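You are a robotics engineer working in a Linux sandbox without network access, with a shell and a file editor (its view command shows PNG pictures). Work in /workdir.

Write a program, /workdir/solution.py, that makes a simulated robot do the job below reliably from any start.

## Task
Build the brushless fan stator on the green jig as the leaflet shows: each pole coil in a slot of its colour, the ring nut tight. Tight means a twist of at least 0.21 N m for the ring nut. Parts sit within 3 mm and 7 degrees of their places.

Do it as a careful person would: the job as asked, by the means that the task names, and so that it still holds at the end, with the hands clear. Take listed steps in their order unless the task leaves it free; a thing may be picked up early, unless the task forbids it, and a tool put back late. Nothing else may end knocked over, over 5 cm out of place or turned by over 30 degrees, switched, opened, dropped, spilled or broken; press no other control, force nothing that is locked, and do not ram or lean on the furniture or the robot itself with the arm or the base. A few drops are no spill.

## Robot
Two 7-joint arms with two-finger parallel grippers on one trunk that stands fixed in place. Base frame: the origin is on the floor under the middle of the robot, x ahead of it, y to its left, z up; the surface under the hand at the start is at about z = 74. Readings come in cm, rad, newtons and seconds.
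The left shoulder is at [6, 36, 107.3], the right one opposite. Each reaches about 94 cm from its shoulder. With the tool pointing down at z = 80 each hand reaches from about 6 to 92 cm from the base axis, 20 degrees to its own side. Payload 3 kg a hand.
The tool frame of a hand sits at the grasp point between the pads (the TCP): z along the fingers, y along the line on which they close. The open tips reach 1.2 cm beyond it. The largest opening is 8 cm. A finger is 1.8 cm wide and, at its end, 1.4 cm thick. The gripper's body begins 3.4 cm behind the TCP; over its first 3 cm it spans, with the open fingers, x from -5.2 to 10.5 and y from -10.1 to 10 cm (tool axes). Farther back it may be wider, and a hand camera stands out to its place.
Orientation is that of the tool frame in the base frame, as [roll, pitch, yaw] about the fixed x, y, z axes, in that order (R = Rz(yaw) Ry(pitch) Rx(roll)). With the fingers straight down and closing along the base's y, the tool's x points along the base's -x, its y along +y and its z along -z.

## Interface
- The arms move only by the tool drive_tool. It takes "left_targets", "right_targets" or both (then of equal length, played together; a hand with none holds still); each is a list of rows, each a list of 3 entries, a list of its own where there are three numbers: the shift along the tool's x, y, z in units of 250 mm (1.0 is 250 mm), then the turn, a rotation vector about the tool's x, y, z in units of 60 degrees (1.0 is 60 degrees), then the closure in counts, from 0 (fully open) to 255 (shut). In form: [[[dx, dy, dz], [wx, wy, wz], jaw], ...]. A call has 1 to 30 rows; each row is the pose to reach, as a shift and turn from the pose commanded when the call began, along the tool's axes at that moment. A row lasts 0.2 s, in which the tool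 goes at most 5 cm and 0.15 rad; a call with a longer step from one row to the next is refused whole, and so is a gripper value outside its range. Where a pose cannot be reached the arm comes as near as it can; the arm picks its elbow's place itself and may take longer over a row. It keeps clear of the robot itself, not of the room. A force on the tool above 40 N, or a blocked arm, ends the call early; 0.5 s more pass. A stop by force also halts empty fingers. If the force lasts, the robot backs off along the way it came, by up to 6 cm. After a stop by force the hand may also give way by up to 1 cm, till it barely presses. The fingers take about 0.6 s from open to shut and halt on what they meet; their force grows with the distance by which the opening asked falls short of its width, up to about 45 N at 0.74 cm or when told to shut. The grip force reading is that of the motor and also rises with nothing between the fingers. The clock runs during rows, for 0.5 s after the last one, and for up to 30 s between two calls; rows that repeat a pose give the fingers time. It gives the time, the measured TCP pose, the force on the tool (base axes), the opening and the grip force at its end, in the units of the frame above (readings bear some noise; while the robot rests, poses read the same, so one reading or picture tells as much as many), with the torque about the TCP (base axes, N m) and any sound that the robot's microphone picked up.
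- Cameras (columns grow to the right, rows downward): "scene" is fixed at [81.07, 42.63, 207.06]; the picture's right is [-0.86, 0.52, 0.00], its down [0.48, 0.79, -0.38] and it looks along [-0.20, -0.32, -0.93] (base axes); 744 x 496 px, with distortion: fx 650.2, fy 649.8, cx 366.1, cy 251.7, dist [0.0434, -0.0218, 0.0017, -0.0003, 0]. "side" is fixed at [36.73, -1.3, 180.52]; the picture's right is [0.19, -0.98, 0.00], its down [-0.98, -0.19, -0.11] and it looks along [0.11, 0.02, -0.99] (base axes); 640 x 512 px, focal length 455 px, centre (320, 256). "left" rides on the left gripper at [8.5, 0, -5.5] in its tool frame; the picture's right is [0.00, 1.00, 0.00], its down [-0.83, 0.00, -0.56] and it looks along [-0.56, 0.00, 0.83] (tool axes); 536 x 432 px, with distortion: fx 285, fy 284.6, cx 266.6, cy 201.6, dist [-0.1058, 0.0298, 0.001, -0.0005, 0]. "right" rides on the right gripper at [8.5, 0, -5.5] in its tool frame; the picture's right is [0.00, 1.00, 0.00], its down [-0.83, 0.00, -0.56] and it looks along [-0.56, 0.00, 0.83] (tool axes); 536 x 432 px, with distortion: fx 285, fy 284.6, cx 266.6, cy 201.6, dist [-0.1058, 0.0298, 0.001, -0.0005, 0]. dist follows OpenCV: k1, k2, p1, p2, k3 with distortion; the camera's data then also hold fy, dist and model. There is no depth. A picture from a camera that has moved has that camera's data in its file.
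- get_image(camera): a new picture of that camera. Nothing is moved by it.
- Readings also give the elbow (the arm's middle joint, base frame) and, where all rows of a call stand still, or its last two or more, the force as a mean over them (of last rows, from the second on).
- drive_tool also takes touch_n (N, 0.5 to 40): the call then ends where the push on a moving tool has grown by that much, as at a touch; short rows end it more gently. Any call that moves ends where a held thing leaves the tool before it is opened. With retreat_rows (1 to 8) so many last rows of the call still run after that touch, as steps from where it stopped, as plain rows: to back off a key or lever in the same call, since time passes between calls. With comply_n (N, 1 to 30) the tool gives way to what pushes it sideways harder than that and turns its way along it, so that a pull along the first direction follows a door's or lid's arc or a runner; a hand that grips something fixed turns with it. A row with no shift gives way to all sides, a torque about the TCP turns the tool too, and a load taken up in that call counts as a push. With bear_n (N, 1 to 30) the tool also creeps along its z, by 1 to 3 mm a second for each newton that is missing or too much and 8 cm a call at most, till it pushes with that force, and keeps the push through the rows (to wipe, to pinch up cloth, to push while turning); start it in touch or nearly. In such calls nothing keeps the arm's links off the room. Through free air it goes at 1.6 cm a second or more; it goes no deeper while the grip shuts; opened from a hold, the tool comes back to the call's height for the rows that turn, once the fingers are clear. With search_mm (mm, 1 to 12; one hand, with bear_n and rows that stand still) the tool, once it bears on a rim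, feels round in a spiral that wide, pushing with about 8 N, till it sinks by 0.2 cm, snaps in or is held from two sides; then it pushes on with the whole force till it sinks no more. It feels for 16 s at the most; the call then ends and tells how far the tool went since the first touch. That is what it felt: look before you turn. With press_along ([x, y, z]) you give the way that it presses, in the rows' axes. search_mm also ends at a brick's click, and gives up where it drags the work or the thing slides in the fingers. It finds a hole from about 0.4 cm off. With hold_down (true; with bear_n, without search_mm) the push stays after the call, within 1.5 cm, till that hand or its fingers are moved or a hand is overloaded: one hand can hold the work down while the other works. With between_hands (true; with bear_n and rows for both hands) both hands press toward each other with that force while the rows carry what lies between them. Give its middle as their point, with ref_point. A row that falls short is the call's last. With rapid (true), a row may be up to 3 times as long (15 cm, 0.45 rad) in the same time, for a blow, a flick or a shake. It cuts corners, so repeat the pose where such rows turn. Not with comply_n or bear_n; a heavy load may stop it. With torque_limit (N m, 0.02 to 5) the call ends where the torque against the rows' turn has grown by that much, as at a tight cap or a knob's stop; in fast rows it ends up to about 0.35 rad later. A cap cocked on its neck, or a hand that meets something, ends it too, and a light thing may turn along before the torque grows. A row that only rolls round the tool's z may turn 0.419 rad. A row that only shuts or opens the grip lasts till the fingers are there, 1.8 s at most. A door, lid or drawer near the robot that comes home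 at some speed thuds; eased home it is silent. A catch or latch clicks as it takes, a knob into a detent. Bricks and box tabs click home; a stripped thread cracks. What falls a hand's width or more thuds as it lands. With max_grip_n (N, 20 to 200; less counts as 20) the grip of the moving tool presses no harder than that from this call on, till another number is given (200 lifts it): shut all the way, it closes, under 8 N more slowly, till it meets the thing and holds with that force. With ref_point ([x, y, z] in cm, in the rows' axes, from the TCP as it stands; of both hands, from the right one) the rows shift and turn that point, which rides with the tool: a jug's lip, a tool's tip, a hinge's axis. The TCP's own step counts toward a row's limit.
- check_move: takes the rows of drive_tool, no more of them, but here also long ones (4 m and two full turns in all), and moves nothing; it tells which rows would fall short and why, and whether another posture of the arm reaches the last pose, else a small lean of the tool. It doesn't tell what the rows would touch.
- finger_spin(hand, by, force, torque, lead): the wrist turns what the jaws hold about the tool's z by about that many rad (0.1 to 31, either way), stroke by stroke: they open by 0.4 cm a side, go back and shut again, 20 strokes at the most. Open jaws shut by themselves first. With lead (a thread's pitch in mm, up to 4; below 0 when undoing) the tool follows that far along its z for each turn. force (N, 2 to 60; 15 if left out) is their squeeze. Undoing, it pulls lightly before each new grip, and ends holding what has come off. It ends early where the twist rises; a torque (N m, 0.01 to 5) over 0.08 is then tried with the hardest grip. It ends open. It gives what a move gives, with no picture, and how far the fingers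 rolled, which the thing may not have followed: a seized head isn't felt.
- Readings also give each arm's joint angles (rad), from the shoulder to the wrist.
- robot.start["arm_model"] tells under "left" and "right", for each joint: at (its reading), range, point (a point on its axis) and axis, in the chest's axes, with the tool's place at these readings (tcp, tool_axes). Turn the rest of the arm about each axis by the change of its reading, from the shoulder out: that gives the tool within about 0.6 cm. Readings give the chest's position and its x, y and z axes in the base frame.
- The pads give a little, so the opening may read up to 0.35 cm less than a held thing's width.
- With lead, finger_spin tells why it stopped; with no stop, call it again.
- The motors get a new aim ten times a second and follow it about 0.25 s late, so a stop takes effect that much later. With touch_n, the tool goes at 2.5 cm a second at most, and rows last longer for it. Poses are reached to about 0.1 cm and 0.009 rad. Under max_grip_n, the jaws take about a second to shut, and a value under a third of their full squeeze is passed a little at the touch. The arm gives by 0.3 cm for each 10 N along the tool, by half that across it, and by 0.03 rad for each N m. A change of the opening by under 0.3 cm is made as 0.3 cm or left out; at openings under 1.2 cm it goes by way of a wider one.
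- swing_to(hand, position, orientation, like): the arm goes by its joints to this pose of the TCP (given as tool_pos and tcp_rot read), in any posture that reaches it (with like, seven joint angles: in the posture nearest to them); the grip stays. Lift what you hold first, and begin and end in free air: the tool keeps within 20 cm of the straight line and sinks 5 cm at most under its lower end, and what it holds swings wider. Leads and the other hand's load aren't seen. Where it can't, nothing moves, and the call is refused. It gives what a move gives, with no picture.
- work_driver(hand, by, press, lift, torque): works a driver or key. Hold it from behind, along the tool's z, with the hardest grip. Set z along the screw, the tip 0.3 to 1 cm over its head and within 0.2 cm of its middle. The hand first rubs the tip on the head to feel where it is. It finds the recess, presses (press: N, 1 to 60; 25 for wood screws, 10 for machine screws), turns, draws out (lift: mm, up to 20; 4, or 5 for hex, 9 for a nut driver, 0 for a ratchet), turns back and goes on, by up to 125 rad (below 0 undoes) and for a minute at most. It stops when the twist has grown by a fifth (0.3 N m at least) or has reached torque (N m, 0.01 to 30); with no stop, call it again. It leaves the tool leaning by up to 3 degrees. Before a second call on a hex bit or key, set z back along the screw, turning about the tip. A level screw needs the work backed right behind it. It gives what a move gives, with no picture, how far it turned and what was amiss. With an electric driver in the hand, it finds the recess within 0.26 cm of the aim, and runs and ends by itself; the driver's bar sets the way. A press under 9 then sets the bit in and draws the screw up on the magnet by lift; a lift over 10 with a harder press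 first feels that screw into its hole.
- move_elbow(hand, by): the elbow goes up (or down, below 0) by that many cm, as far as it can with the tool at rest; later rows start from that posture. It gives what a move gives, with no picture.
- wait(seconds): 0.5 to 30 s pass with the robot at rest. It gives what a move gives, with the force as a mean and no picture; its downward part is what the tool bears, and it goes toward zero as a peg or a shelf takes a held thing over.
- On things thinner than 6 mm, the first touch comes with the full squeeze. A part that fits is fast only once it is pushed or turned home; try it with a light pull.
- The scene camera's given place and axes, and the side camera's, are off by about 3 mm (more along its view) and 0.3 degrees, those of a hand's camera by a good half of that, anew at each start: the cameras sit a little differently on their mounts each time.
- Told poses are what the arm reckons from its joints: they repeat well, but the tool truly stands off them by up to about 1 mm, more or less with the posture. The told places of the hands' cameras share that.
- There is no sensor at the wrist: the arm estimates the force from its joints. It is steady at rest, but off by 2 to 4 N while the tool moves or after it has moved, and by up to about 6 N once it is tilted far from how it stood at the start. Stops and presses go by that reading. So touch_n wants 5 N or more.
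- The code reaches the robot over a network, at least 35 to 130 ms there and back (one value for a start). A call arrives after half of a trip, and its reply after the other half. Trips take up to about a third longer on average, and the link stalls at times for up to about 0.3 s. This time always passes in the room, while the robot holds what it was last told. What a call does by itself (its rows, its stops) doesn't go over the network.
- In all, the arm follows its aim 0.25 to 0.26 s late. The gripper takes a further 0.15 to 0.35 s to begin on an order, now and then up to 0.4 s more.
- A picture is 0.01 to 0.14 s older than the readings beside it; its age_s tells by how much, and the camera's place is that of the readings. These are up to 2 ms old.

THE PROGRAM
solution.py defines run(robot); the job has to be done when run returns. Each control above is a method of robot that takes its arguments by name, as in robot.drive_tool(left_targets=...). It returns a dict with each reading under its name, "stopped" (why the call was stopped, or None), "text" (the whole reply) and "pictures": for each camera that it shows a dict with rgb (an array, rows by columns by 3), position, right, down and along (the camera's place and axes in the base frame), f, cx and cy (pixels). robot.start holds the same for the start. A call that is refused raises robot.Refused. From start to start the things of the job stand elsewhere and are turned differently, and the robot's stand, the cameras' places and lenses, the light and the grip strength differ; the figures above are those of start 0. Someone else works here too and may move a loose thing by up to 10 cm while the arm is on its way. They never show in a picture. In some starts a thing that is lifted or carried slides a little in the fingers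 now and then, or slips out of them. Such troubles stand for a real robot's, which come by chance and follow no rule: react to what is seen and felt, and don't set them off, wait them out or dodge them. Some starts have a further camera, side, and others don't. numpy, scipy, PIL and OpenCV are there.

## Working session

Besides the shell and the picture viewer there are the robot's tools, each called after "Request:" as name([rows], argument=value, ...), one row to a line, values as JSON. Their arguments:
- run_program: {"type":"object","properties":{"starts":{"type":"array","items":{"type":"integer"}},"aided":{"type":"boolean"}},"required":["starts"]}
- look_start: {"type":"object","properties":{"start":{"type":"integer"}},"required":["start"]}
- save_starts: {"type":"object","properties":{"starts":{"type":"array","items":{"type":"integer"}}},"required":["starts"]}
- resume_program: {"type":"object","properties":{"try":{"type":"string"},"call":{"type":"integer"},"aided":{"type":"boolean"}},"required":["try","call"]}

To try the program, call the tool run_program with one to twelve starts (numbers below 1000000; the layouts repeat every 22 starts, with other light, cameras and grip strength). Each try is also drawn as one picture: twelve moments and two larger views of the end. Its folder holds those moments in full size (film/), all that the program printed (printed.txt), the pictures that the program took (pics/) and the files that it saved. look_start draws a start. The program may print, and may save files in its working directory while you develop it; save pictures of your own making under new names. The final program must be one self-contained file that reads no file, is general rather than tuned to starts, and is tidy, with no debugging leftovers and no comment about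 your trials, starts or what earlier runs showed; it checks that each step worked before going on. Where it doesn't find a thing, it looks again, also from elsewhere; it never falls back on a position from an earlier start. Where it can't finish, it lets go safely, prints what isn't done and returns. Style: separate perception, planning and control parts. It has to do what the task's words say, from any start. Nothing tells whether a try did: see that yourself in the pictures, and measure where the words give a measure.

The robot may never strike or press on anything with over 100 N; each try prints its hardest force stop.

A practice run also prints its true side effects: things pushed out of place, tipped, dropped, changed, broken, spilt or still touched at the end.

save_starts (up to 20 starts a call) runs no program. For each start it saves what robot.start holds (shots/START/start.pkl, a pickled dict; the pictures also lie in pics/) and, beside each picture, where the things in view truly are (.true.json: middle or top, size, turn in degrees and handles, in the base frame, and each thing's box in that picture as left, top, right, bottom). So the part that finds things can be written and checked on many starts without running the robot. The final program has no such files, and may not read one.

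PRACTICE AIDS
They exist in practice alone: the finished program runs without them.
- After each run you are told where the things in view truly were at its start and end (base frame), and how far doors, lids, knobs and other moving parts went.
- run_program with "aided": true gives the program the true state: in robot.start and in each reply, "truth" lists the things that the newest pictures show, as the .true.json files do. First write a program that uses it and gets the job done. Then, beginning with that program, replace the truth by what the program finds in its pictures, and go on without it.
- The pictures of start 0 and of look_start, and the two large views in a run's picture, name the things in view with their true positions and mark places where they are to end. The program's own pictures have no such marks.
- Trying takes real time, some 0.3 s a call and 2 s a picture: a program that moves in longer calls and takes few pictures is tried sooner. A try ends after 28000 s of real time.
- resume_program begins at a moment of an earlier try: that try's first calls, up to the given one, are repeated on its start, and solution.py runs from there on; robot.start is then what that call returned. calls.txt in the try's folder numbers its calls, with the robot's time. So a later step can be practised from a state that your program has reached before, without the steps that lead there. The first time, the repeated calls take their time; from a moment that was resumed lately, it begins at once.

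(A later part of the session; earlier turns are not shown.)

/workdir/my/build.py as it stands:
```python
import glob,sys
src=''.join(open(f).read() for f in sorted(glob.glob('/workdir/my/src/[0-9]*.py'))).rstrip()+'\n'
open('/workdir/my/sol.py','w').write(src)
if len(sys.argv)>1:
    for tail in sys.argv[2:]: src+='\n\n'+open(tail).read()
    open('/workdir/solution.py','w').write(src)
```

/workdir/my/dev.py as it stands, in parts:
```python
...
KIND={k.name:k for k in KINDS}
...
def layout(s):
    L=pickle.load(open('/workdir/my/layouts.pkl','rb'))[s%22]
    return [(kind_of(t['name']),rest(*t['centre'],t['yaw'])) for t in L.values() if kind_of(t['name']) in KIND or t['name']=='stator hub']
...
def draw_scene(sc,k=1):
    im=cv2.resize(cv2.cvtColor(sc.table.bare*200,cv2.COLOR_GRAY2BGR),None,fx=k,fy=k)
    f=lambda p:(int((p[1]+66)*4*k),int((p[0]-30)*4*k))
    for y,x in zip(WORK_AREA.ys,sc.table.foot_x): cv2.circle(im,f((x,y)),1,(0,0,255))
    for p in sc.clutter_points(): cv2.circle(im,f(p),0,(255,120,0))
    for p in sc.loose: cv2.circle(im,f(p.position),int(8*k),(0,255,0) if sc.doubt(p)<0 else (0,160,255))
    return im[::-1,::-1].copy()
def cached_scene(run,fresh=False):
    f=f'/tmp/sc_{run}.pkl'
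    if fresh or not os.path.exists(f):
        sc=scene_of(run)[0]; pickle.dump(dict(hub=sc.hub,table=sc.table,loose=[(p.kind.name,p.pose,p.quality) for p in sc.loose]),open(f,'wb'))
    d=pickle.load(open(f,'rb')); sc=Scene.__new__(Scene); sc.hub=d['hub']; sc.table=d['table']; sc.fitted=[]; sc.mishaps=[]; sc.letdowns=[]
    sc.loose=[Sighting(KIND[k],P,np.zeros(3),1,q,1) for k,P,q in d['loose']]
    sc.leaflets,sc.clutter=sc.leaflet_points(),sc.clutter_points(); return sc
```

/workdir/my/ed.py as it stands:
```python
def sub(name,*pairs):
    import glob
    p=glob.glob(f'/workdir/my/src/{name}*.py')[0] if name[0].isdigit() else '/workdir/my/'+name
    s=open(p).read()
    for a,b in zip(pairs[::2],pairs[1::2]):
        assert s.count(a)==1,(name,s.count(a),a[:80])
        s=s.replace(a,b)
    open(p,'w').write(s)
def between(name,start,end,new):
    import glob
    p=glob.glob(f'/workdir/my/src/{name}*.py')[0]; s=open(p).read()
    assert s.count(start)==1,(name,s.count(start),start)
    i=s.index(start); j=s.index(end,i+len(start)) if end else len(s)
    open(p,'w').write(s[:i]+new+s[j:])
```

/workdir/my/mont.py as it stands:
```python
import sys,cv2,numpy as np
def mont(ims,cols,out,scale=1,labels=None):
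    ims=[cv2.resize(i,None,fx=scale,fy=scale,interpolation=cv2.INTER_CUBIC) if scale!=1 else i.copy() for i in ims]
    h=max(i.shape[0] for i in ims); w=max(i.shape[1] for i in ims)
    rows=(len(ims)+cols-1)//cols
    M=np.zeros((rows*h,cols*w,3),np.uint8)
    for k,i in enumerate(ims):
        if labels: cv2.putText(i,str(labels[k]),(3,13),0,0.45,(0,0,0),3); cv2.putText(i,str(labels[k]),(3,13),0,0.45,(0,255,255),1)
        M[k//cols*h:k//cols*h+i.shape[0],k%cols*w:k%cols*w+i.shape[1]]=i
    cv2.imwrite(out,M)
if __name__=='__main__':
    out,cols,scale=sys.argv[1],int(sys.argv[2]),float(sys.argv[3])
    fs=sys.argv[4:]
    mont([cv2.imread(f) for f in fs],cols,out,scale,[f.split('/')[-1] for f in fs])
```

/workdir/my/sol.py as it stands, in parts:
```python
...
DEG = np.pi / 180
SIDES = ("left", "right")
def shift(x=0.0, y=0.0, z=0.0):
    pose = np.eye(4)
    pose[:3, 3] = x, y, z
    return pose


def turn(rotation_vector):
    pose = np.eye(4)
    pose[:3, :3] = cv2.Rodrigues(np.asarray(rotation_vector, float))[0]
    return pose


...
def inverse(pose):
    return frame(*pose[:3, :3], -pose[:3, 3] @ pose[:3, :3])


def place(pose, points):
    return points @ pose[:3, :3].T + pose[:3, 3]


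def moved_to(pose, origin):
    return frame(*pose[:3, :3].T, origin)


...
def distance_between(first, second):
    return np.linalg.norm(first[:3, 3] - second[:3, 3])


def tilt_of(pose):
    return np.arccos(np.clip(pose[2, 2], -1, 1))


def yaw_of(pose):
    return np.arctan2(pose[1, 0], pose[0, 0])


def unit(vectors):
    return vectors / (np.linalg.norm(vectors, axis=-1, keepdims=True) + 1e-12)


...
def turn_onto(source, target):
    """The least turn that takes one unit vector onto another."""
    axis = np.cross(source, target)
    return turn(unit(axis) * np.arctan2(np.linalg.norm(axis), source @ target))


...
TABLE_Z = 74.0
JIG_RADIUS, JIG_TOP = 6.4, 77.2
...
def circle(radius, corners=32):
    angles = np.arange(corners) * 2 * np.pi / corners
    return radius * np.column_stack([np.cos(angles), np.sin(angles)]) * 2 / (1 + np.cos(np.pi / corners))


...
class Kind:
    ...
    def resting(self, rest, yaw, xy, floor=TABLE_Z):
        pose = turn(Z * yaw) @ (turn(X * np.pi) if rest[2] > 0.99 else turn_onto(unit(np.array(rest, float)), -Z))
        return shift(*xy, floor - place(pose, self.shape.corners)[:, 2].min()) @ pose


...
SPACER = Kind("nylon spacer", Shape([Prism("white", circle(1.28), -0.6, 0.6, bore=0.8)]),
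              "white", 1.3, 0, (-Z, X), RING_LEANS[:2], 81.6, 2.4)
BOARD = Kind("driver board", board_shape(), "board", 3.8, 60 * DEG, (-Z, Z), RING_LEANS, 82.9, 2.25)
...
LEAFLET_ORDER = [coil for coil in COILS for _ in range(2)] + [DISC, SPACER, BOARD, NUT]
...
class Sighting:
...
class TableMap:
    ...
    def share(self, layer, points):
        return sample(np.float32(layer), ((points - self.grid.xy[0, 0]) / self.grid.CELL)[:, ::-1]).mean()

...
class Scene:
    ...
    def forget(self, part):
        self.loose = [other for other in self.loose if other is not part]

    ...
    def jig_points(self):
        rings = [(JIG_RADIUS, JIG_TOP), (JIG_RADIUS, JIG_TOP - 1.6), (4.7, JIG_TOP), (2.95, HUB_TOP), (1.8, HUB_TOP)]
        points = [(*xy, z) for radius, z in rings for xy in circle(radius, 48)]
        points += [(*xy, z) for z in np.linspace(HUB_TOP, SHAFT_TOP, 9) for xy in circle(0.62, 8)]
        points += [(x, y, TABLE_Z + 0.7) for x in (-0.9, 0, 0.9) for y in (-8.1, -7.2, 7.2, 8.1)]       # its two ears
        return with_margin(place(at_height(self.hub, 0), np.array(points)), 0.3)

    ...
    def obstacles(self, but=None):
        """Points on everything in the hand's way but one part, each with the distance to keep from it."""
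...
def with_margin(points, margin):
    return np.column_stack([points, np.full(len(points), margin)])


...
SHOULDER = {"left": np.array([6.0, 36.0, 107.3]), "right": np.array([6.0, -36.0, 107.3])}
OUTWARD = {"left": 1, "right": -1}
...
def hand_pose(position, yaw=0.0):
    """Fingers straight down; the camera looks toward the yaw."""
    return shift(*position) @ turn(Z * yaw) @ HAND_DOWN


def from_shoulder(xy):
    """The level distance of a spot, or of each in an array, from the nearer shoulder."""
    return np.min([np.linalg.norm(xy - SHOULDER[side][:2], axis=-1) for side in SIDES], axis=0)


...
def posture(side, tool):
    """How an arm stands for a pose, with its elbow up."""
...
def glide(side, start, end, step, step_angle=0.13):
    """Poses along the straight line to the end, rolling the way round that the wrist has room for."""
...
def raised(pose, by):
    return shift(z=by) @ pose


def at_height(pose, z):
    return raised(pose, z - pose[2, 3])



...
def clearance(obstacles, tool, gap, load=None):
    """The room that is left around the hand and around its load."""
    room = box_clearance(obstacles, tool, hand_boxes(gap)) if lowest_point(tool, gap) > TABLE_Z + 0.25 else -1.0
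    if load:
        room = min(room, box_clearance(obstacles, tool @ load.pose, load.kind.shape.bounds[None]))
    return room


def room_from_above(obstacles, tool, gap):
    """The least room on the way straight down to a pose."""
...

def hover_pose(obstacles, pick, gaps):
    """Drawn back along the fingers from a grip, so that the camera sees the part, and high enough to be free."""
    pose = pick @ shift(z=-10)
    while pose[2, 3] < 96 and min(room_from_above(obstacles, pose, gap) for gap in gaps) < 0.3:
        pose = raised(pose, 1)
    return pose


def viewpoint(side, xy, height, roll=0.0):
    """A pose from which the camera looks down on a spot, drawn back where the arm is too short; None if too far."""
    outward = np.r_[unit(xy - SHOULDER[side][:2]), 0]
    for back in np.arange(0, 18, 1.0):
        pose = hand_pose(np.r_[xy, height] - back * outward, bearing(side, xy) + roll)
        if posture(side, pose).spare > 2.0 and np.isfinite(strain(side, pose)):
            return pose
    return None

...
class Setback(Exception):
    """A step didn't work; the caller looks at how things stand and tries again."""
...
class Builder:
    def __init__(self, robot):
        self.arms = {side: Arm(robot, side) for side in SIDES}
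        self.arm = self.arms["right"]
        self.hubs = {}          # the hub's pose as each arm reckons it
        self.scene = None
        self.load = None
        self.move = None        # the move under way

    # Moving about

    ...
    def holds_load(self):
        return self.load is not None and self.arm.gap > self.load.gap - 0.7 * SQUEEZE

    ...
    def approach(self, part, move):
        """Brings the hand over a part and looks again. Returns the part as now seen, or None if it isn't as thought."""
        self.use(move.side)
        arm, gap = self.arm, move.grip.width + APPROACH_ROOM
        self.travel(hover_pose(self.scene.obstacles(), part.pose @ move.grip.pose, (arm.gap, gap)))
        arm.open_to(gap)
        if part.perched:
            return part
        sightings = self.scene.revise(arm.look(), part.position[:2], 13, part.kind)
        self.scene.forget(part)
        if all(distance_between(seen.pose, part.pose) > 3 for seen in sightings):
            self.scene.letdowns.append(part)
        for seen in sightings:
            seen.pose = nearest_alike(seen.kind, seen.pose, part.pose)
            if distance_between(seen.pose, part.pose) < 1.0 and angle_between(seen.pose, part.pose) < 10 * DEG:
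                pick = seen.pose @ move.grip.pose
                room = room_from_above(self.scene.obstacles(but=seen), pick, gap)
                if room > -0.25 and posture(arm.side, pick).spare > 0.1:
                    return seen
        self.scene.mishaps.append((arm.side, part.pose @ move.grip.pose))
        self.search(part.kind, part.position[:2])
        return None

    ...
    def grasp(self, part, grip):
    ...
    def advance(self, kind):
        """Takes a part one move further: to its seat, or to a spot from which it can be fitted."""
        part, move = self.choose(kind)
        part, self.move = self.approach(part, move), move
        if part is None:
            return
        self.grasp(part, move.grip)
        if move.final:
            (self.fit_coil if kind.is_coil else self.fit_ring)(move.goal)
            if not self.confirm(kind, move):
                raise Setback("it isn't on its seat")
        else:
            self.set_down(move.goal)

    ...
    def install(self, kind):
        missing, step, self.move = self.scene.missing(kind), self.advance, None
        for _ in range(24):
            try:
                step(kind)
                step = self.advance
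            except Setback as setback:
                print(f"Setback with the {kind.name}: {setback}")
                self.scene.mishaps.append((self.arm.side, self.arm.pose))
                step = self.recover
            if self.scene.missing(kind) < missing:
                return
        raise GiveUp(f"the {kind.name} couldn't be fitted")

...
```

```bash
cd /workdir/my && cat > t29.py <<'E'
from dev import *
sc=cached_scene('024_start19',True)
def PP(x,y,z,r,p,w):
    P=shift(x,y,z); P[:3,:3]=Rotation.from_euler('xyz',[r,p,w],degrees=True).as_matrix(); return P
for p in list(sc.loose):
    if p.kind.name=='red coil': sc.forget(p)
part=Sighting(KIND['red coil'],PP(78.72,13.85,75.56,-90,-22,-72),np.zeros(3),1,.7,1); sc.loose.append(part)
sc.fitted.append((KIND['red coil'],PP(65.7,-1,78.9,0,0,-90)))
pick=PP(79.12,13.58,76.88,-180,-10,-162)
hv=hover_pose(sc.obstacles(),pick,(3.1,4.9)); print(hv[:3,3],posture('left',hv),posture('left',pick))
start=PP(65.74,-1.19,92,-180,0,148)
ob=sc.obstacles()
for z in (89,92,95,98):
    way=[at_height(start,max(z,start[2,3])),at_height(hv,max(z,hv[2,3])),hv]
    across=[way[0]]+glide('left',way[0],way[1],1.0,0.1)
    print(z,[round(clearance(ob,p,3.1),1) for p in across],[round(posture('left',p).spare,1) for p in across])
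cv2.imwrite('a.png',draw_scene(sc,2))
E
python3 t29.py
```

```text
[80.771 14.117 86.728] Posture(spare=np.float64(-0.26606555615123284), roll=np.float64(1.3497967334502103), bend=np.float64(1.5221173542251458), twist=np.float64(0.09448994674379388)) Posture(spare=np.float64(0.6536888567790271), roll=np.float64(1.33927800103789), bend=np.float64(1.2609253060359626), twist=np.float64(0.10050118669091211))
89 [np.float64(2.0), np.float64(2.0), np.float64(2.0), np.float64(2.0), np.float64(2.0), np.float64(2.0), np.float64(2.0), np.float64(2.0), np.float64(2.0), np.float64(2.0), np.float64(2.0), np.float64(2.0), np.float64(2.0), np.float64(2.0), np.float64(2.0), np.float64(2.0), np.float64(2.0), np.float64(2.0), np.float64(2.0), np.float64(2.0), np.float64(2.0), np.float64(2.0), np.float64(2.0)] [np.float64(10.1), np.float64(9.8), np.float64(9.5), np.float64(9.1), np.float64(8.8), np.float64(8.4), np.float64(8.0), np.float64(7.6), np.float64(7.1), np.float64(6.7), np.float64(6.2), np.float64(5.8), np.float64(5.3), np.float64(4.8), np.float64(4.3), np.float64(3.7), np.float64(3.2), np.float64(2.6), np.float64(2.1), np.float64(1.5), np.float64(0.9), np.float64(0.3), np.float64(-0.3)]
92 [np.float64(2.0), np.float64(2.0), np.float64(2.0), np.float64(2.0), np.float64(2.0), np.float64(2.0), np.float64(2.0), np.float64(2.0), np.float64(2.0), np.float64(2.0), np.float64(2.0), np.float64(2.0), np.float64(2.0), np.float64(2.0), np.float64(2.0), np.float64(2.0), np.float64(2.0), np.float64(2.0), np.float64(2.0), np.float64(2.0), np.float64(2.0), np.float64(2.0), np.float64(2.0)] [np.float64(10.1), np.float64(9.8), np.float64(9.5), np.float64(9.1), np.float64(8.7), np.float64(8.3), np.float64(7.9), np.float64(7.5), np.float64(7.0), np.float64(6.6), np.float64(6.1), np.float64(5.6), np.float64(5.1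), np.float64(4.6), np.float64(4.1), np.float64(3.6), np.float64(3.0), np.float64(2.5), np.float64(1.9), np.float64(1.3), np.float64(0.7), np.float64(0.1), np.float64(-0.5)]
95 [np.float64(2.0), np.float64(2.0), np.float64(2.0), np.float64(2.0), np.float64(2.0), np.float64(2.0), np.float64(2.0), np.float64(2.0), np.float64(2.0), np.float64(2.0), np.float64(2.0), np.float64(2.0), np.float64(2.0), np.float64(2.0), np.float64(2.0), np.float64(2.0), np.float64(2.0), np.float64(2.0), np.float64(2.0), np.float64(2.0), np.float64(2.0), np.float64(2.0), np.float64(2.0)] [np.float64(9.8), np.float64(9.5), np.float64(9.1), np.float64(8.8), np.float64(8.4), np.float64(8.0), np.float64(7.6), np.float64(7.2), np.float64(6.7), np.float64(6.3), np.float64(5.8), np.float64(5.3), np.float64(4.8), np.float64(4.3), np.float64(3.8), np.float64(3.2), np.float64(2.7), np.float64(2.1), np.float64(1.6), np.float64(1.0), np.float64(0.4), np.float64(-0.2), np.float64(-0.9)]
98 [np.float64(2.0), np.float64(2.0), np.float64(2.0), np.float64(2.0), np.float64(2.0), np.float64(2.0), np.float64(2.0), np.float64(2.0), np.float64(2.0), np.float64(2.0), np.float64(2.0), np.float64(2.0), np.float64(2.0), np.float64(2.0), np.float64(2.0), np.float64(2.0), np.float64(2.0), np.float64(2.0), np.float64(2.0), np.float64(2.0), np.float64(2.0), np.float64(2.0), np.float64(2.0)] [np.float64(9.3), np.float64(9.0), np.float64(8.6), np.float64(8.3), np.float64(7.9), np.float64(7.5), np.float64(7.1), np.float64(6.7), np.float64(6.2), np.float64(5.8), np.float64(5.3), np.float64(4.8), np.float64(4.3), np.float64(3.8), np.float64(3.3), np.float64(2.8), np.float64(2.2), np.float64(1.7), np.float64(1.1), np.float64(0.5), np.float64(-0.1), np.float64(-0.7), np.float64(-1.3)]
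```

```bash
cd /workdir/my && cat t21.py; cat t18.py; cat ed.py; cat drop.py; cat rings.py
```

```text
from t18 import *
import warnings; warnings.simplefilter('ignore')
for run,xy in (('018_start15',(58,20)),('019_start18',(71,-21.5)),('019_start16',(60,-30)),('019_start19',(78,-10)),('017_start10',(66,10))):
    sc=cached_scene(run); print(run,sc.hub[:2,3])
    sc.loose=[p for p in sc.loose if not p.kind.is_coil and p.kind is not DISC]
    for K,r in ((DISC,Z),(NUT,Z),(NUT,X)):
        part=Sighting(K,K.resting(r,0.7,xy),np.zeros(3),1,.8,1); sc.loose.append(part); m=show(sc,part); sc.forget(part)
        if m: print('     ',np.round(posture(m.side,m.goal@m.grip.pose),2),'drop %.1f'%(place(m.goal,K.shape.corners)[:,2].min()-74))
from dev import *
def P(p):
    e = Rotation.from_matrix(p[:3, :3]).as_euler("xyz", degrees=True)
    return "(%.1f %.1f %.2f|%.0f %.0f %.0f)" % (*p[:3, 3], *e)
def show(sc,part):
    t=time.process_time(); m=plan_move(sc,part,['left','right']); t=time.process_time()-t
    if m is None: print(part.kind.name,P(part.pose),'tilt %.0f'%np.degrees(tilt_of(part.pose)),'NONE %.0fs'%t); return
    print(part.kind.name,P(part.pose),'tilt %.0f'%np.degrees(tilt_of(part.pose)),m.side,'final' if m.final else 'stage',P(part.pose@m.grip.pose),'w%.1f f%.1f'%(m.grip.width,m.grip.flaw),'->',P(m.goal@m.grip.pose),'tilt %.0f c%.1f %.0fs'%(np.degrees(tilt_of(m.goal)),m.cost,t)); return m
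if __name__=='__main__':
    sc=cached_scene('018_start15')
    for name in ('blue coil','ring nut','nylon spacer','clamp disc','driver board'):
        K=KIND[name]
        for r in K.rests[:5 if K.is_coil else 3]+(K.rests[5:9] if K.is_coil else ()):
            part=Sighting(K,K.resting(r,0.7,(58,20)),np.zeros(3),1,.8,1); sc.loose.append(part); show(sc,part); sc.forget(part)
    sc=cached_scene('018_start5'); K=KIND['red coil']
    sc.loose=[p for p in sc.loose if p.kind is not K]
    for x,y,a in ((85.5,.7,-159),(89.6,-6,-156),(91.6,-3.9,-81)):
        part=Sighting(K,K.resting(-Z,a*DEG,(x,y)),np.zeros(3),1,.8,1); sc.loose.append(part); show(sc,part); sc.forget(part)
def sub(name,*pairs):
    import glob
    p=glob.glob(f'/workdir/my/src/{name}*.py')[0] if name[0].isdigit() else '/workdir/my/'+name
    s=open(p).read()
    for a,b in zip(pairs[::2],pairs[1::2]):
        assert s.count(a)==1,(name,s.count(a),a[:80])
        s=s.replace(a,b)
    open(p,'w').write(s)
def between(name,start,end,new):
    import glob
    p=glob.glob(f'/workdir/my/src/{name}*.py')[0]; s=open(p).read()
    assert s.count(start)==1,(name,s.count(start),start)
    i=s.index(start); j=s.index(end,i+len(start)) if end else len(s)
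    open(p,'w').write(s[:i]+new+s[j:])
def hook(B, say, P):
    rng = np.random.default_rng(); count = {}; travel = Builder.travel
    def dropping(self, goal):
        arm, key = self.arm, len(self.scene.fitted) if self.scene else -1
        if not self.load or not self.move or not self.move.final or count.get(key, 0) >= 1 or self.load.kind.name not in DROP_KINDS or rng.random() > DROP_P:
            return travel(self, goal)
        way = route(arm.side, arm.pose, goal, self.scene.obstacles(), arm.gap, self.load)
        if way is None: return travel(self, goal)
        count[key] = count.get(key, 0) + 1
        poses = [arm.pose]
        for w in way: poses += glide(arm.side, poses[-1], w, 1.5)
        near = [i for i, p in enumerate(poses) if i > 2 and np.linalg.norm(p[:2, 3] - self.scene.hub[:2, 3]) < 7.5]
        i = rng.choice(near) if near and rng.random() < DROP_DECK else rng.integers(3, len(poses))
        arm.drive(poses[1:i + 1])
        if rng.random() < DROP_TILT:
            want = raised(arm.pose, rng.uniform(2, 5))
            arm.follow([want])
            want = want @ turn(X * rng.uniform(-25, 25) * DEG) @ turn(Y * rng.uniform(-40, 40) * DEG)
            if np.isfinite(strain(arm.side, want)) and clearance(self.scene.obstacles(), want, 8, self.load) > 0.5:
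                with suppress(Setback): arm.follow([want])
        say("DROP", self.load.kind.name, P(arm.pose @ self.load.pose), "r %.1f" % np.linalg.norm(arm.pose[:2, 3] - self.scene.hub[:2, 3]))
        arm.open_to(7); self.load = None
        arm.follow([raised(arm.pose, 2)]); arm.open_to(1.4)
        raise Setback("dropped on purpose")
    Builder.travel = dropping
DROP_P, DROP_DECK, DROP_TILT = 0.8, 0.4, 0.75
DROP_KINDS = [k.name for k in KINDS]
Builder.build = lambda s: (s.get_bearings(), [s.install(k) for k in (DISC, SPACER, BOARD, NUT)])
DROP_P, DROP_DECK, DROP_TILT = 1.0, 0.3, 1.0
```

```bash
cd /workdir/my && cat > p8.py <<'E'
from ed import *
between('60','def hover_pose','def viewpoint','''def hover_pose(side, obstacles, pick, gaps):
    """Drawn back along the fingers from a grip, so that the camera sees the part; within reach, and free."""
    pose = pick @ shift(z=-10)
    inward = unit(SHOULDER[side][:2] - pick[:2, 3])
    pose = shift(*inward * max(0, 1 - posture(side, pose).spare)) @ pose
    while pose[2, 3] < 96 and min(room_from_above(obstacles, pose, gap) for gap in gaps) < 0.3:
        pose = raised(pose, 1)
    return pose


''')
sub('80','hover_pose(self.scene.obstacles(), part.pose @ move.grip.pose, (arm.gap, gap))','hover_pose(arm.side, self.scene.obstacles(), part.pose @ move.grip.pose, (arm.gap, gap))',
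'''        self.move = None        # the move under way
''','''        self.move = None        # the move under way
        self.aim = None         # the side and the pose that it is bound for
''',
'''        self.scene.mishaps.append((arm.side, part.pose @ move.grip.pose))
''','''        self.scene.mishaps.append(self.aim)
''',
'''        part, self.move = self.approach(part, move), move
        if part is None:
            return
        self.grasp(part, move.grip)
''','''        self.aim = move.side, part.pose @ move.grip.pose
        part, self.move = self.approach(part, move), move
        if part is None:
            return
        self.grasp(part, move.grip)
        self.aim = move.side, move.goal @ move.grip.pose
''',
'''                self.scene.mishaps.append((self.arm.side, self.arm.pose))
''','''                self.scene.mishaps += [self.aim] if self.aim else []
                self.aim = None
''')
E
python3 p8.py; python3 build.py
cat > fake.py <<'E'
"""offline logic test: the real Builder with an ideal arm and ideal perception, random drops"""
from dev import *
import warnings; warnings.simplefilter('ignore')
import traceback
from multiprocessing import Pool
RUNS={int(d.split('start')[1]):os.path.basename(d) for d in sorted(glob.glob('/workdir/runs/0*')) if os.path.basename(d)<'024' and os.path.exists(d+'/pics.jsonl') and len(open(d+'/pics.jsonl').readlines())>8}
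def P(p):
    e = Rotation.from_matrix(p[:3, :3]).as_euler("xyz", degrees=True)
    return "(%.1f %.1f %.2f|%.0f %.0f %.0f)" % (*p[:3, 3], *e)
def fall(kind,pose):
    down=-pose[2,:3].copy(); levers=kind.shape.corners-kind.shape.balance
    for _ in range(600): down=unit(down-0.005*levers[np.argmax(levers@down)])
    if down[2]<-0.995: down=-Z
    if down[2]>0.995: down=Z
    p=turn_onto(pose[:3,:3]@down,-Z)@moved_to(pose,(0,0,0))
    return shift(*pose[:2,3],TABLE_Z-place(p,kind.shape.corners)[:,2].min())@p
class W: pass
def one(seed,verbose=False,drop=0.25,mover=0.15):
    rng=np.random.default_rng(seed); n=seed%22; sc=cached_scene(RUNS[n]); w=W(); log=[]
    w.parts=[[KIND[k],KIND[k].resting(-Z,yaw_of(p),p[:2,3])] for k,p in layout(n) if k in KIND]; w.held=None; w.done=[]; w.looks=0
    def say(*a):
        log.append(' '.join(map(str,a)))
        if verbose: print(*a)
    def free(kind,pose,me):
        xy=pose[:2,3]
        if np.linalg.norm(xy-sc.hub[:2,3])<JIG_RADIUS+kind.radius+1.0 or sc.table.share(sc.table.bare,xy+circle(4))<.35 or from_shoulder(xy)>86 or xy[0]<36: return False
        pts=place(pose,kind.shape.points)
        if cKDTree(sc.jig_points()[:,:2]).query(pts[:,:2])[0].min()<0.5: return False
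        return all(q is me or np.linalg.norm(q[1][:2,3]-xy)>10 or cKDTree(place(q[1],q[0].shape.points)[:,:2]).query(pts[:,:2])[0].min()>0.5 for q in w.parts)
    def scatter(part,xy,r,tumble):
        for i in range(500):
            k=part[0]; d=rng.normal(size=2); d=unit(d)*rng.uniform(0,r+i*.02)
            pose=shift(*(xy+d),75)@turn(Z*rng.uniform(0,7))
            if tumble and rng.random()<(0.7 if k.is_coil else 0.0 if k is BOARD else 0.25): pose[:3,:3]=Rotation.random(random_state=rng.integers(1e9)).as_matrix()
            pose=fall(k,pose)
            if free(k,pose,part): part[1]=pose; return
    class FV:
        def __init__(s,tool): s.tool=tool
        def past(s,x): return s
    class FA(Arm):
        def __init__(s,robot,side):
            s.side=side; s.pose=hand_pose((66,52*OUTWARD[side],106)); s.gap=8.; s.joints=[0]*7; s.jaw=0
        def drive(s,poses,**k):
            for p in poses:
                po=posture(s.side,p)
                if po.spare<-0.4: say('SHORT',P(p),np.round(po,2)); return 'fell short'
                if abs(po.roll)>168*DEG: say('ROLL',P(p),np.round(po,2))
                ob=[with_margin(place(q[1],q[0].shape.points),0) for q in w.parts if q is not w.held and q is not w.target]
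                c=clearance(np.vstack(ob+[sc.jig_points()*(1,1,1,0)]),p,s.gap) if s.gap>1 else 1
                if c<-0.25 and not (w.held and w.held[0].radius and np.linalg.norm(p[:2,3]-sc.hub[:2,3])<5): say('BUMP %.2f'%c,P(p),s.gap)
                s.pose=p
                if w.held:
                    w.held[1]=p@w.inhand
                    if w.dropin is not None and p[2,3]>79:
                        w.dropin-=1
                        if w.dropin<0:
                            scatter(w.held,p[:2,3],6,True); say('DROP',w.held[0].name,P(w.held[1])); w.held=None; w.target=None; s.gap-=.45; return 'the held thing left the tool'
        def feel(s,target,step=.4):
            if w.held:
                k=w.held[0]; low=place(target@w.inhand,k.shape.corners)[:,2].min()
                if low<TABLE_Z: target=raised(target,TABLE_Z-low)
                if np.linalg.norm((target@w.inhand)[:2,3]-sc.hub[:2,3])<5: target=raised(target,max(0,k.seat_z-(target@w.inhand)[2,3]))
            else:
                near=min(w.parts,key=lambda q:distance_between(q[1],target)); w.target=near
                if rng.random()<mover*.3 and near not in [] and not any(near is d for d in w.done): scatter(near,near[1][:2,3],10,False); say('MOVED',near[0].name,P(near[1]))
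            d,w.dropin=w.dropin,None
            st=s.drive(glide(s.side,s.pose,target,1)); w.dropin=d
            if st: raise Setback(st)
            return False
        def shut(s):
            q=min(w.parts,key=lambda q:distance_between(q[1],s.pose)); m=B.move
            if m and distance_between(q[1]@m.grip.pose,s.pose)<0.6 or (m and not q[0].is_coil and distance_between(q[1],s.pose@inverse(m.grip.pose))<.6):
                s.gap=m.grip.width; w.held=q; w.inhand=inverse(s.pose)@q[1]; w.dropin=rng.integers(1,15) if rng.random()<drop else None
            else: s.gap=0.
        def open_to(s,gap):
            s.gap=gap
            if w.held:
                q=w.held; w.held=None
                if np.linalg.norm(q[1][:2,3]-sc.hub[:2,3])<5: w.done.append(q); q[1]=at_height(q[1],q[0].seat_z)
                else: q[1]=fall(q[0],q[1]); say(' lies',P(q[1]),'tilt %.0f'%np.degrees(tilt_of(q[1])))
        def look(s): w.looks+=1; return FV(s.pose)
    w.target=None; w.dropin=None
    def seen(q):
        pose=q[1]
        if q[0] is SPACER and pose[2,2]<-.9: pose=pose@turn(X*np.pi)
        return Sighting(q[0],pose.copy(),np.zeros(3),1,.75,1)
    def revise(view,xy,radius,wanted):
        radius=min(radius,25); inn=lambda p:np.abs(p[:2]-xy).max()<radius-2
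        fresh=[seen(q) for q in w.parts if inn(q[1][:3,3]) and q is not w.held and not any(q is d for d in w.done)]
        sc.loose=fresh+[o for o in sc.loose if not inn(o.position)]
        return [f for f in fresh if f.kind is wanted]
    sc.revise=revise; sc.revise_jig=lambda *a:None
    sc.loose=[o for o in sc.loose if all(distance_between(o.pose,q[1])>2.5 for q in w.parts)]+[seen(q) for q in w.parts]
    sol.Arm=FA; sol.measure_hold=lambda v,k,e:e; sol.measure_hub=lambda *a:None; sol.print=lambda *a:say('PRINT',*a)
    sol.looks_seated=lambda v,k,seat:any(q[0] is k and distance_between(q[1],seat)<.6 for q in w.done)
    B=Builder(None); B.scene=sc; B.hubs={s:sc.hub for s in SIDES}
    ch=B.choose
    def choose(k):
        t=time.process_time(); part,m=ch(k); say('CHOOSE',k.name,P(part.pose),m.side,'final' if m.final else 'stage',P(part.pose@m.grip.pose),'w%.1f f%.1f'%(m.grip.width,m.grip.flaw),'->',P(m.goal@m.grip.pose),'t%.0f>%.0f %.0fs'%(np.degrees(tilt_of(part.pose)),np.degrees(tilt_of(m.goal)),time.process_time()-t)); return part,m
    B.choose=choose; res='ok'
    try:
        for k in LEAFLET_ORDER: B.install(k)
    except GiveUp as e: res='GIVEUP %s'%e
    except Exception: res='CRASH '+traceback.format_exc()
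    odd=[l for l in log if l.startswith(('SHORT','ROLL','BUMP')) or l.startswith('PRINT') and 'left the tool' not in l and 'get hold' not in l]
    return f"{seed} {res} drops {sum(l.startswith('DROP') for l in log)} moves {sum(l.startswith('CHOOSE') for l in log)} looks {w.looks}"+''.join('\n    '+l for l in odd[:4])+(f'\n    +{len(odd)-4}' if len(odd)>4 else '')
if __name__=='__main__':
    if len(sys.argv)==2: print(one(int(sys.argv[1]),True))
    else:
        for n in range(22): cached_scene(RUNS[n])
        for s in Pool(2).imap(one,range(int(sys.argv[1]),int(sys.argv[2]))): print(s,flush=True)
E
rm /tmp/sc_*.pkl; time python3 fake.py 19
```

```text
CHOOSE red coil (76.0 12.8 75.49|0 0 -89) left final (76.0 12.5 76.39|180 0 91) w2.7 f0.0 -> (66.2 -1.2 79.80|180 -0 90) t0>0 0s
CHOOSE red coil (65.1 16.7 75.49|0 0 -141) right final (64.8 16.5 76.53|180 -4 39) w2.7 f0.0 -> (66.2 7.5 79.94|-180 -4 -90) t0>0 0s
DROP red coil (62.3 14.9 75.49|0 0 125)
PRINT Setback with the red coil: the held thing left the tool
CHOOSE red coil (62.3 14.9 75.49|0 0 125) right final (62.1 15.2 76.39|180 0 -55) w2.7 f0.0 -> (66.2 7.5 79.80|-180 0 -90) t0>0 0s
CHOOSE yellow coil (55.3 12.4 75.49|0 0 119) right final (55.1 12.7 76.39|180 0 -61) w2.7 f0.0 -> (62.4 5.3 79.80|-180 -0 -30) t0>0 0s
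CHOOSE yellow coil (43.1 12.1 75.49|0 0 120) right final (42.9 12.4 76.39|180 0 -60) w2.7 f0.0 -> (69.9 1.0 79.80|180 0 150) t0>0 0s
CHOOSE blue coil (72.6 22.5 75.49|0 0 176) left final (72.3 22.5 76.39|180 0 -4) w2.7 f0.0 -> (62.4 0.9 79.80|180 -0 30) t0>0 0s
CHOOSE blue coil (54.8 25.3 75.49|0 0 33) left final (55.1 25.5 76.39|-180 0 -147) w2.7 f0.0 -> (69.9 5.3 79.80|-180 0 -150) t0>0 0s
CHOOSE clamp disc (61.6 -13.3 74.70|0 0 -149) left final (61.6 -13.3 75.70|180 0 106) w2.5 f0.0 -> (66.2 3.1 81.30|180 -0 105) t0>0 0s
DROP clamp disc (63.4 -13.2 74.70|0 0 -144)
PRINT Setback with the clamp disc: the held thing left the tool
CHOOSE clamp disc (63.4 -13.2 74.70|0 0 -144) left final (63.4 -13.2 75.70|180 0 111) w2.5 f0.0 -> (66.2 3.1 81.30|180 0 135) t0>0 0s
CHOOSE nylon spacer (68.9 -6.3 74.60|0 0 11) left final (68.9 -6.3 75.60|180 0 86) w2.4 f0.0 -> (66.2 3.1 82.60|180 -0 75) t0>0 0s
CHOOSE driver board (77.5 -8.5 74.70|0 0 -166) right final (77.5 -8.5 75.70|-180 0 -166) w2.2 f0.0 -> (66.2 3.1 83.90|-180 0 -90) t0>0 1s
DROP driver board (76.1 -5.8 74.70|0 0 9)
PRINT Setback with the driver board: the held thing left the tool
CHOOSE driver board (76.1 -5.8 74.70|0 0 9) right final (76.1 -5.8 75.70|180 0 174) w2.2 f0.0 -> (66.2 3.1 83.90|180 0 -165) t0>0 0s
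DROP driver board (56.9 9.8 74.70|0 0 36)
PRINT Setback with the driver board: the held thing left the tool
CHOOSE driver board (56.9 9.8 74.70|0 0 36) right final (56.9 9.8 75.70|-180 0 -174) w2.2 f0.0 -> (66.2 3.1 83.90|-180 0 -120) t0>0 0s
CHOOSE ring nut (75.6 -21.7 74.73|0 0 -13) right final (75.6 -21.7 75.73|-180 0 -133) w2.9 f0.0 -> (66.2 3.1 86.40|-180 0 -120) t0>0 1s
19 ok drops 4 moves 14 looks 42
real	0m15.922s
user	0m17.712s
sys	0m0.189s
```

```bash
cd /workdir/my && export OMP_NUM_THREADS=1 OPENBLAS_NUM_THREADS=1; time python3 fake.py 0 110 > /tmp/fake1.txt 2>&1; cat /tmp/fake1.txt | cut -c1-150
```

```text
Still running in the background as job /tmp/bash_jobs.1000/574bedcac47a (pid 6502).
```

```bash
cat /tmp/fake1.txt | cut -c1-150
```

```text
0 ok drops 0 moves 15 looks 37
1 ok drops 6 moves 20 looks 51
2 ok drops 3 moves 15 looks 42
3 ok drops 9 moves 24 looks 66
4 ok drops 4 moves 23 looks 62
5 ok drops 5 moves 20 looks 53
6 ok drops 2 moves 15 looks 40
7 ok drops 4 moves 20 looks 50
8 ok drops 2 moves 15 looks 39
9 ok drops 0 moves 13 looks 35
10 GIVEUP no yellow coil was found that the hand can take drops 5 moves 16 looks 64
11 ok drops 7 moves 23 looks 59
12 ok drops 4 moves 16 looks 45
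13 ok drops 2 moves 15 looks 41
14 ok drops 4 moves 14 looks 40
15 ok drops 7 moves 17 looks 51
16 ok drops 3 moves 17 looks 43
17 ok drops 3 moves 17 looks 46
18 ok drops 6 moves 21 looks 52
19 ok drops 4 moves 14 looks 42
20 ok drops 4 moves 17 looks 45
21 ok drops 4 moves 18 looks 49
22 ok drops 7 moves 23 looks 59
23 ok drops 3 moves 19 looks 49
24 ok drops 5 moves 19 looks 51
25 ok drops 8 moves 25 looks 67
26 ok drops 7 moves 22 looks 58
27 ok drops 3 moves 17 looks 45
28 ok drops 2 moves 13 looks 36
29 ok drops 4 moves 18 looks 45
30 ok drops 5 moves 21 looks 57
31 ok drops 5 moves 19 looks 50
32 ok drops 1 moves 13 looks 35
33 ok drops 3 moves 20 looks 48
34 ok drops 1 moves 13 looks 37
35 ok drops 4 moves 16 looks 46
36 ok drops 4 moves 17 looks 48
37 ok drops 6 moves 22 looks 60
38 GIVEUP no red coil was found that the hand can take drops 3 moves 7 looks 46
39 ok drops 2 moves 13 looks 38
40 ok drops 6 moves 22 looks 55
41 ok drops 1 moves 12 looks 36
42 ok drops 3 moves 14 looks 40
43 ok drops 3 moves 14 looks 42
44 ok drops 2 moves 15 looks 38
45 ok drops 2 moves 15 looks 41
46 ok drops 6 moves 21 looks 56
47 ok drops 2 moves 13 looks 38
48 ok drops 1 moves 13 looks 36
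49 ok drops 7 moves 20 looks 51
50 ok drops 2 moves 14 looks 39
51 ok drops 2 moves 16 looks 42
52 ok drops 9 moves 28 looks 67
53 ok drops 3 moves 17 looks 45
54 ok drops 7 moves 20 looks 55
55 ok drops 3 moves 19 looks 48
56 ok drops 8 moves 24 looks 63
57 ok drops 1 moves 13 looks 36
58 ok drops 3 moves 15 looks 42
59 ok drops 2 moves 14 looks 41
```

```bash
kill -- -$(cat /tmp/bash_jobs.1000/574bedcac47a/pid); cd /workdir/my; export OMP_NUM_THREADS=1 OPENBLAS_NUM_THREADS=1; tail -n +61 /tmp/fake1.txt; (python3 fake.py 10 > /tmp/f10.txt &  python3 fake.py 38 > /tmp/f38.txt; wait); tail -8 /tmp/f10.txt | cut -c1-200; cut -c1-200 /tmp/f38.txt
```

```text
CHOOSE yellow coil (62.0 6.0 75.54|90 -23 43) right stage (62.7 5.9 76.89|180 -0 -47) w3.4 f1.3 -> (61.7 6.9 77.24|180 -60 -47) t90>30 3s
 lies (62.0 6.0 75.49|0 -0 65) tilt 0
CHOOSE yellow coil (62.0 6.0 75.49|0 -0 65) right final (62.1 6.2 76.63|180 7 -115) w2.7 f0.0 -> (79.6 -4.0 80.04|-180 7 150) t0>0 0s
DROP yellow coil (63.6 -1.1 75.49|-180 0 158)
PRINT Setback with the yellow coil: the held thing left the tool
CHOOSE yellow coil (63.6 -1.1 75.49|-180 0 158) right stage (63.3 -1.9 76.43|-180 15 -112) w4.0 f0.3 -> (61.5 6.6 77.31|180 -65 -52) t180>100 1s
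 lies (62.0 6.0 75.54|-90 -22 -144) tilt 90
10 GIVEUP no yellow coil was found that the hand can take drops 5 moves 16 looks 64
CHOOSE red coil (70.1 4.3 75.49|0 0 161) right final (69.8 4.4 76.39|180 0 -19) w2.7 f0.0 -> (65.7 -12.4 79.80|180 0 -90) t0>0 1s
DROP red coil (67.4 -5.5 76.04|180 56 152)
PRINT Setback with the red coil: the held thing left the tool
CHOOSE red coil (77.7 -25.8 75.49|0 0 91) right stage (77.2 -25.8 75.78|180 0 -179) w4.0 f0.2 -> (55.5 -30.0 75.78|180 0 -179) t0>0 14s
 lies (56.0 -30.0 75.49|0 0 91) tilt 0
CHOOSE red coil (56.0 -30.0 75.49|0 0 91) right final (56.0 -29.7 76.39|180 0 -89) w2.7 f0.0 -> (65.7 -12.4 79.80|180 0 -90) t0>0 12s
DROP red coil (73.3 -11.5 75.54|-90 -22 -67)
PRINT Setback with the red coil: the held thing left the tool
CHOOSE red coil (73.3 -11.5 75.54|-90 -22 -67) right stage (73.0 -12.1 76.89|180 0 23) w3.4 f1.2 -> (57.3 -30.5 76.51|180 -56 143) t90>34 14s
 lies (56.0 -30.0 75.49|-0 -0 31) tilt 0
CHOOSE red coil (56.0 -30.0 75.49|-0 -0 31) right final (56.3 -29.8 76.39|-180 0 -149) w2.7 f0.0 -> (65.7 -21.1 79.80|-180 -0 90) t0>0 11s
CHOOSE red coil (67.4 -5.5 76.04|180 56 152) left stage (67.8 -4.9 76.77|173 35 28) w4.3 f1.1 -> (41.7 1.2 77.11|168 -60 103) t124>57 12s
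 lies (42.0 2.0 75.49|0 0 119) tilt 0
CHOOSE red coil (42.0 2.0 75.49|0 0 119) right final (41.8 2.3 76.39|180 -0 -61) w2.7 f0.0 -> (65.7 -12.4 79.80|180 0 -90) t0>0 0s
DROP red coil (47.3 0.3 75.49|0 0 -108)
PRINT Setback with the red coil: the held thing left the tool
38 GIVEUP no red coil was found that the hand can take drops 3 moves 7 looks 46
```

```bash
cd /workdir/my; export OMP_NUM_THREADS=1 OPENBLAS_NUM_THREADS=1; cut -c1-200 /tmp/f10.txt | head -30; python3 - <<'E'
from ed import *
sub('80','''                self.scene.mishaps += [self.aim] if self.aim else []
                self.aim = None
                step = self.recover
''','''                if self.aim and (self.load is None or self.holds_load()):       # a slip is no fault of the pose
                    self.scene.mishaps.append(self.aim)
                step, self.aim = self.recover, None
''')
E
python3 build.py; (python3 fake.py 10 > /tmp/f10.txt &  python3 fake.py 38 > /tmp/f38.txt; wait); tail -1 /tmp/f10.txt /tmp/f38.txt
```

```text
CHOOSE red coil (74.2 19.0 75.49|0 0 172) left final (73.9 19.0 76.53|180 -4 -8) w2.7 f0.0 -> (75.8 2.5 79.94|180 -4 -90) t0>0 1s
DROP red coil (74.2 8.3 75.49|0 0 58)
PRINT Setback with the red coil: the held thing left the tool
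CHOOSE red coil (74.2 8.3 75.49|0 0 58) left stage (73.6 8.7 76.68|180 10 148) w4.0 f0.9 -> (61.5 6.3 76.81|180 6 148) t0>4 3s
 lies (62.0 6.0 75.49|0 0 58) tilt 0
CHOOSE red coil (62.0 6.0 75.49|0 0 58) right final (62.2 6.2 76.53|-180 4 -122) w2.7 f0.0 -> (75.8 2.4 79.94|180 4 -90) t0>0 1s
CHOOSE red coil (85.5 -11.7 75.49|0 0 163) right stage (85.2 -11.6 76.88|180 -20 -17) w2.6 f0.5 -> (61.9 6.2 76.95|180 -16 -77) t0>4 4s
 lies (62.0 6.0 75.49|-0 -0 103) tilt 0
CHOOSE red coil (62.0 6.0 75.49|0 0 103) right final (61.9 6.3 76.39|180 0 -77) w2.7 f0.0 -> (75.9 -6.3 79.80|-180 0 90) t0>0 0s
CHOOSE yellow coil (68.7 -14.4 75.49|0 0 92) right final (68.7 -14.1 76.39|180 0 -88) w2.7 f0.0 -> (72.1 0.3 79.80|180 0 -30) t0>0 0s
CHOOSE yellow coil (71.0 11.5 75.49|0 0 100) left stage (71.0 11.4 76.28|180 0 100) w2.6 f0.5 -> (64.0 7.9 76.28|180 0 100) t0>0 4s
 lies (64.0 8.0 75.49|0 0 100) tilt 0
CHOOSE yellow coil (64.0 8.0 75.49|0 0 100) right final (64.0 8.2 76.63|180 7 -80) w2.7 f0.0 -> (79.6 -4.0 80.04|-180 7 150) t0>0 0s
DROP yellow coil (73.0 7.5 75.49|180 -0 -110)
PRINT Setback with the yellow coil: the held thing left the tool
CHOOSE yellow coil (73.0 7.5 75.49|180 -0 -110) left stage (73.2 8.1 76.19|180 30 70) w2.7 f0.7 -> (59.8 5.4 76.69|180 -58 70) t180>92 1s
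 lies (60.0 6.0 76.00|-0 90 70) tilt 90
CHOOSE yellow coil (60.0 6.0 76.00|-0 90 70) left stage (60.1 6.4 76.25|180 25 70) w2.7 f0.4 -> (59.9 5.8 76.14|-180 -55 70) t90>10 5s
 lies (60.0 6.0 75.49|0 0 70) tilt 0
CHOOSE yellow coil (60.0 6.0 75.49|0 0 70) right final (60.1 6.2 76.63|-180 7 -110) w2.7 f0.0 -> (79.6 -4.0 80.04|-180 7 150) t0>0 0s
DROP yellow coil (65.3 0.4 76.00|-139 -90 -138)
PRINT Setback with the yellow coil: the held thing left the tool
CHOOSE yellow coil (65.3 0.4 76.00|-139 -90 -138) right stage (64.6 -0.2 77.45|174 15 -128) w4.2 f1.3 -> (53.4 6.8 77.50|170 -53 -59) t90>40 20s
DROP yellow coil (63.4 5.3 75.49|-180 -0 -80)
PRINT Setback with the yellow coil: the held thing left the tool
CHOOSE yellow coil (63.4 5.3 75.49|-180 -0 -80) right stage (62.9 5.2 75.74|-180 15 -170) w4.0 f0.1 -> (61.9 6.1 76.96|-180 -61 -50) t180>104 1s
 lies (62.0 6.0 75.54|90 -23 43) tilt 90
CHOOSE yellow coil (62.0 6.0 75.54|90 -23 43) right stage (62.7 5.9 76.89|180 -0 -47) w3.4 f1.3 -> (61.7 6.9 77.24|180 -60 -47) t90>30 3s
 lies (62.0 6.0 75.49|0 -0 65) tilt 0
CHOOSE yellow coil (62.0 6.0 75.49|0 -0 65) right final (62.1 6.2 76.63|180 7 -115) w2.7 f0.0 -> (79.6 -4.0 80.04|-180 7 150) t0>0 0stail: option used in invalid context -- 1
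```

```bash
tail -n1 /tmp/f10.txt; tail -n1 /tmp/f38.txt; cd /workdir; ls runs/024_start19/film | head -20; python3 -c "
import cv2
print(cv2.imread('/workdir/runs/024_start18/film.png').shape)"
```

```text
10 ok drops 14 moves 34 looks 85
38 ok drops 4 moves 18 looks 48
00_0s.png
01_29s.png
02_43s.png
03_67s.png
04_87s.png
05_109s.png
06_132s.png
07_159s.png
08_199s.png
09_240s.png
10_267s.png
11_297s.png
(1000, 1280, 3)
```

View /workdir/runs/024_start18/film.png

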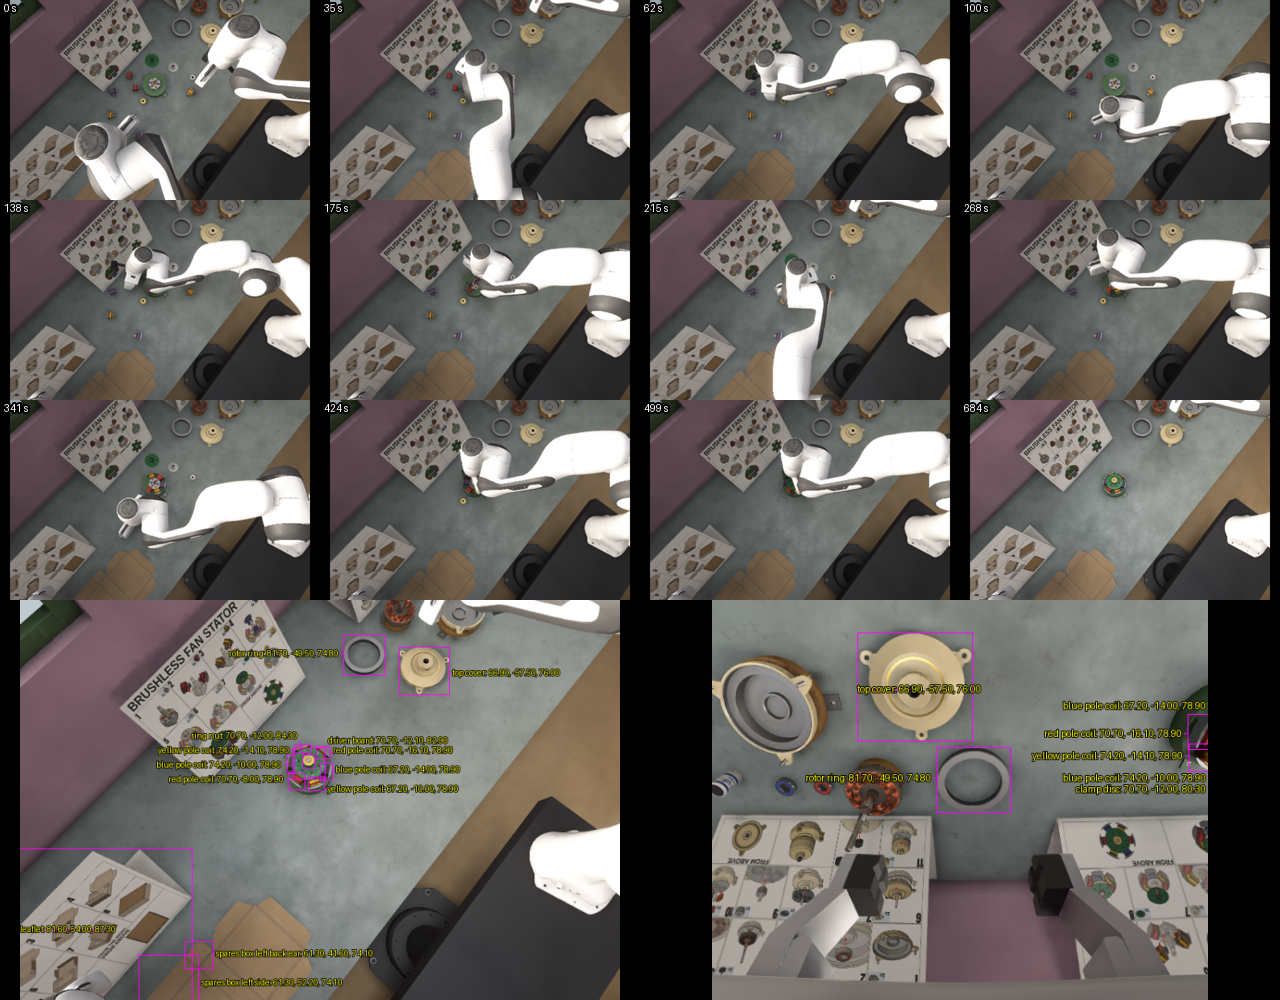

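```bash
cd /workdir/my && python3 build.py run log.py
```

```text
(no output)
```

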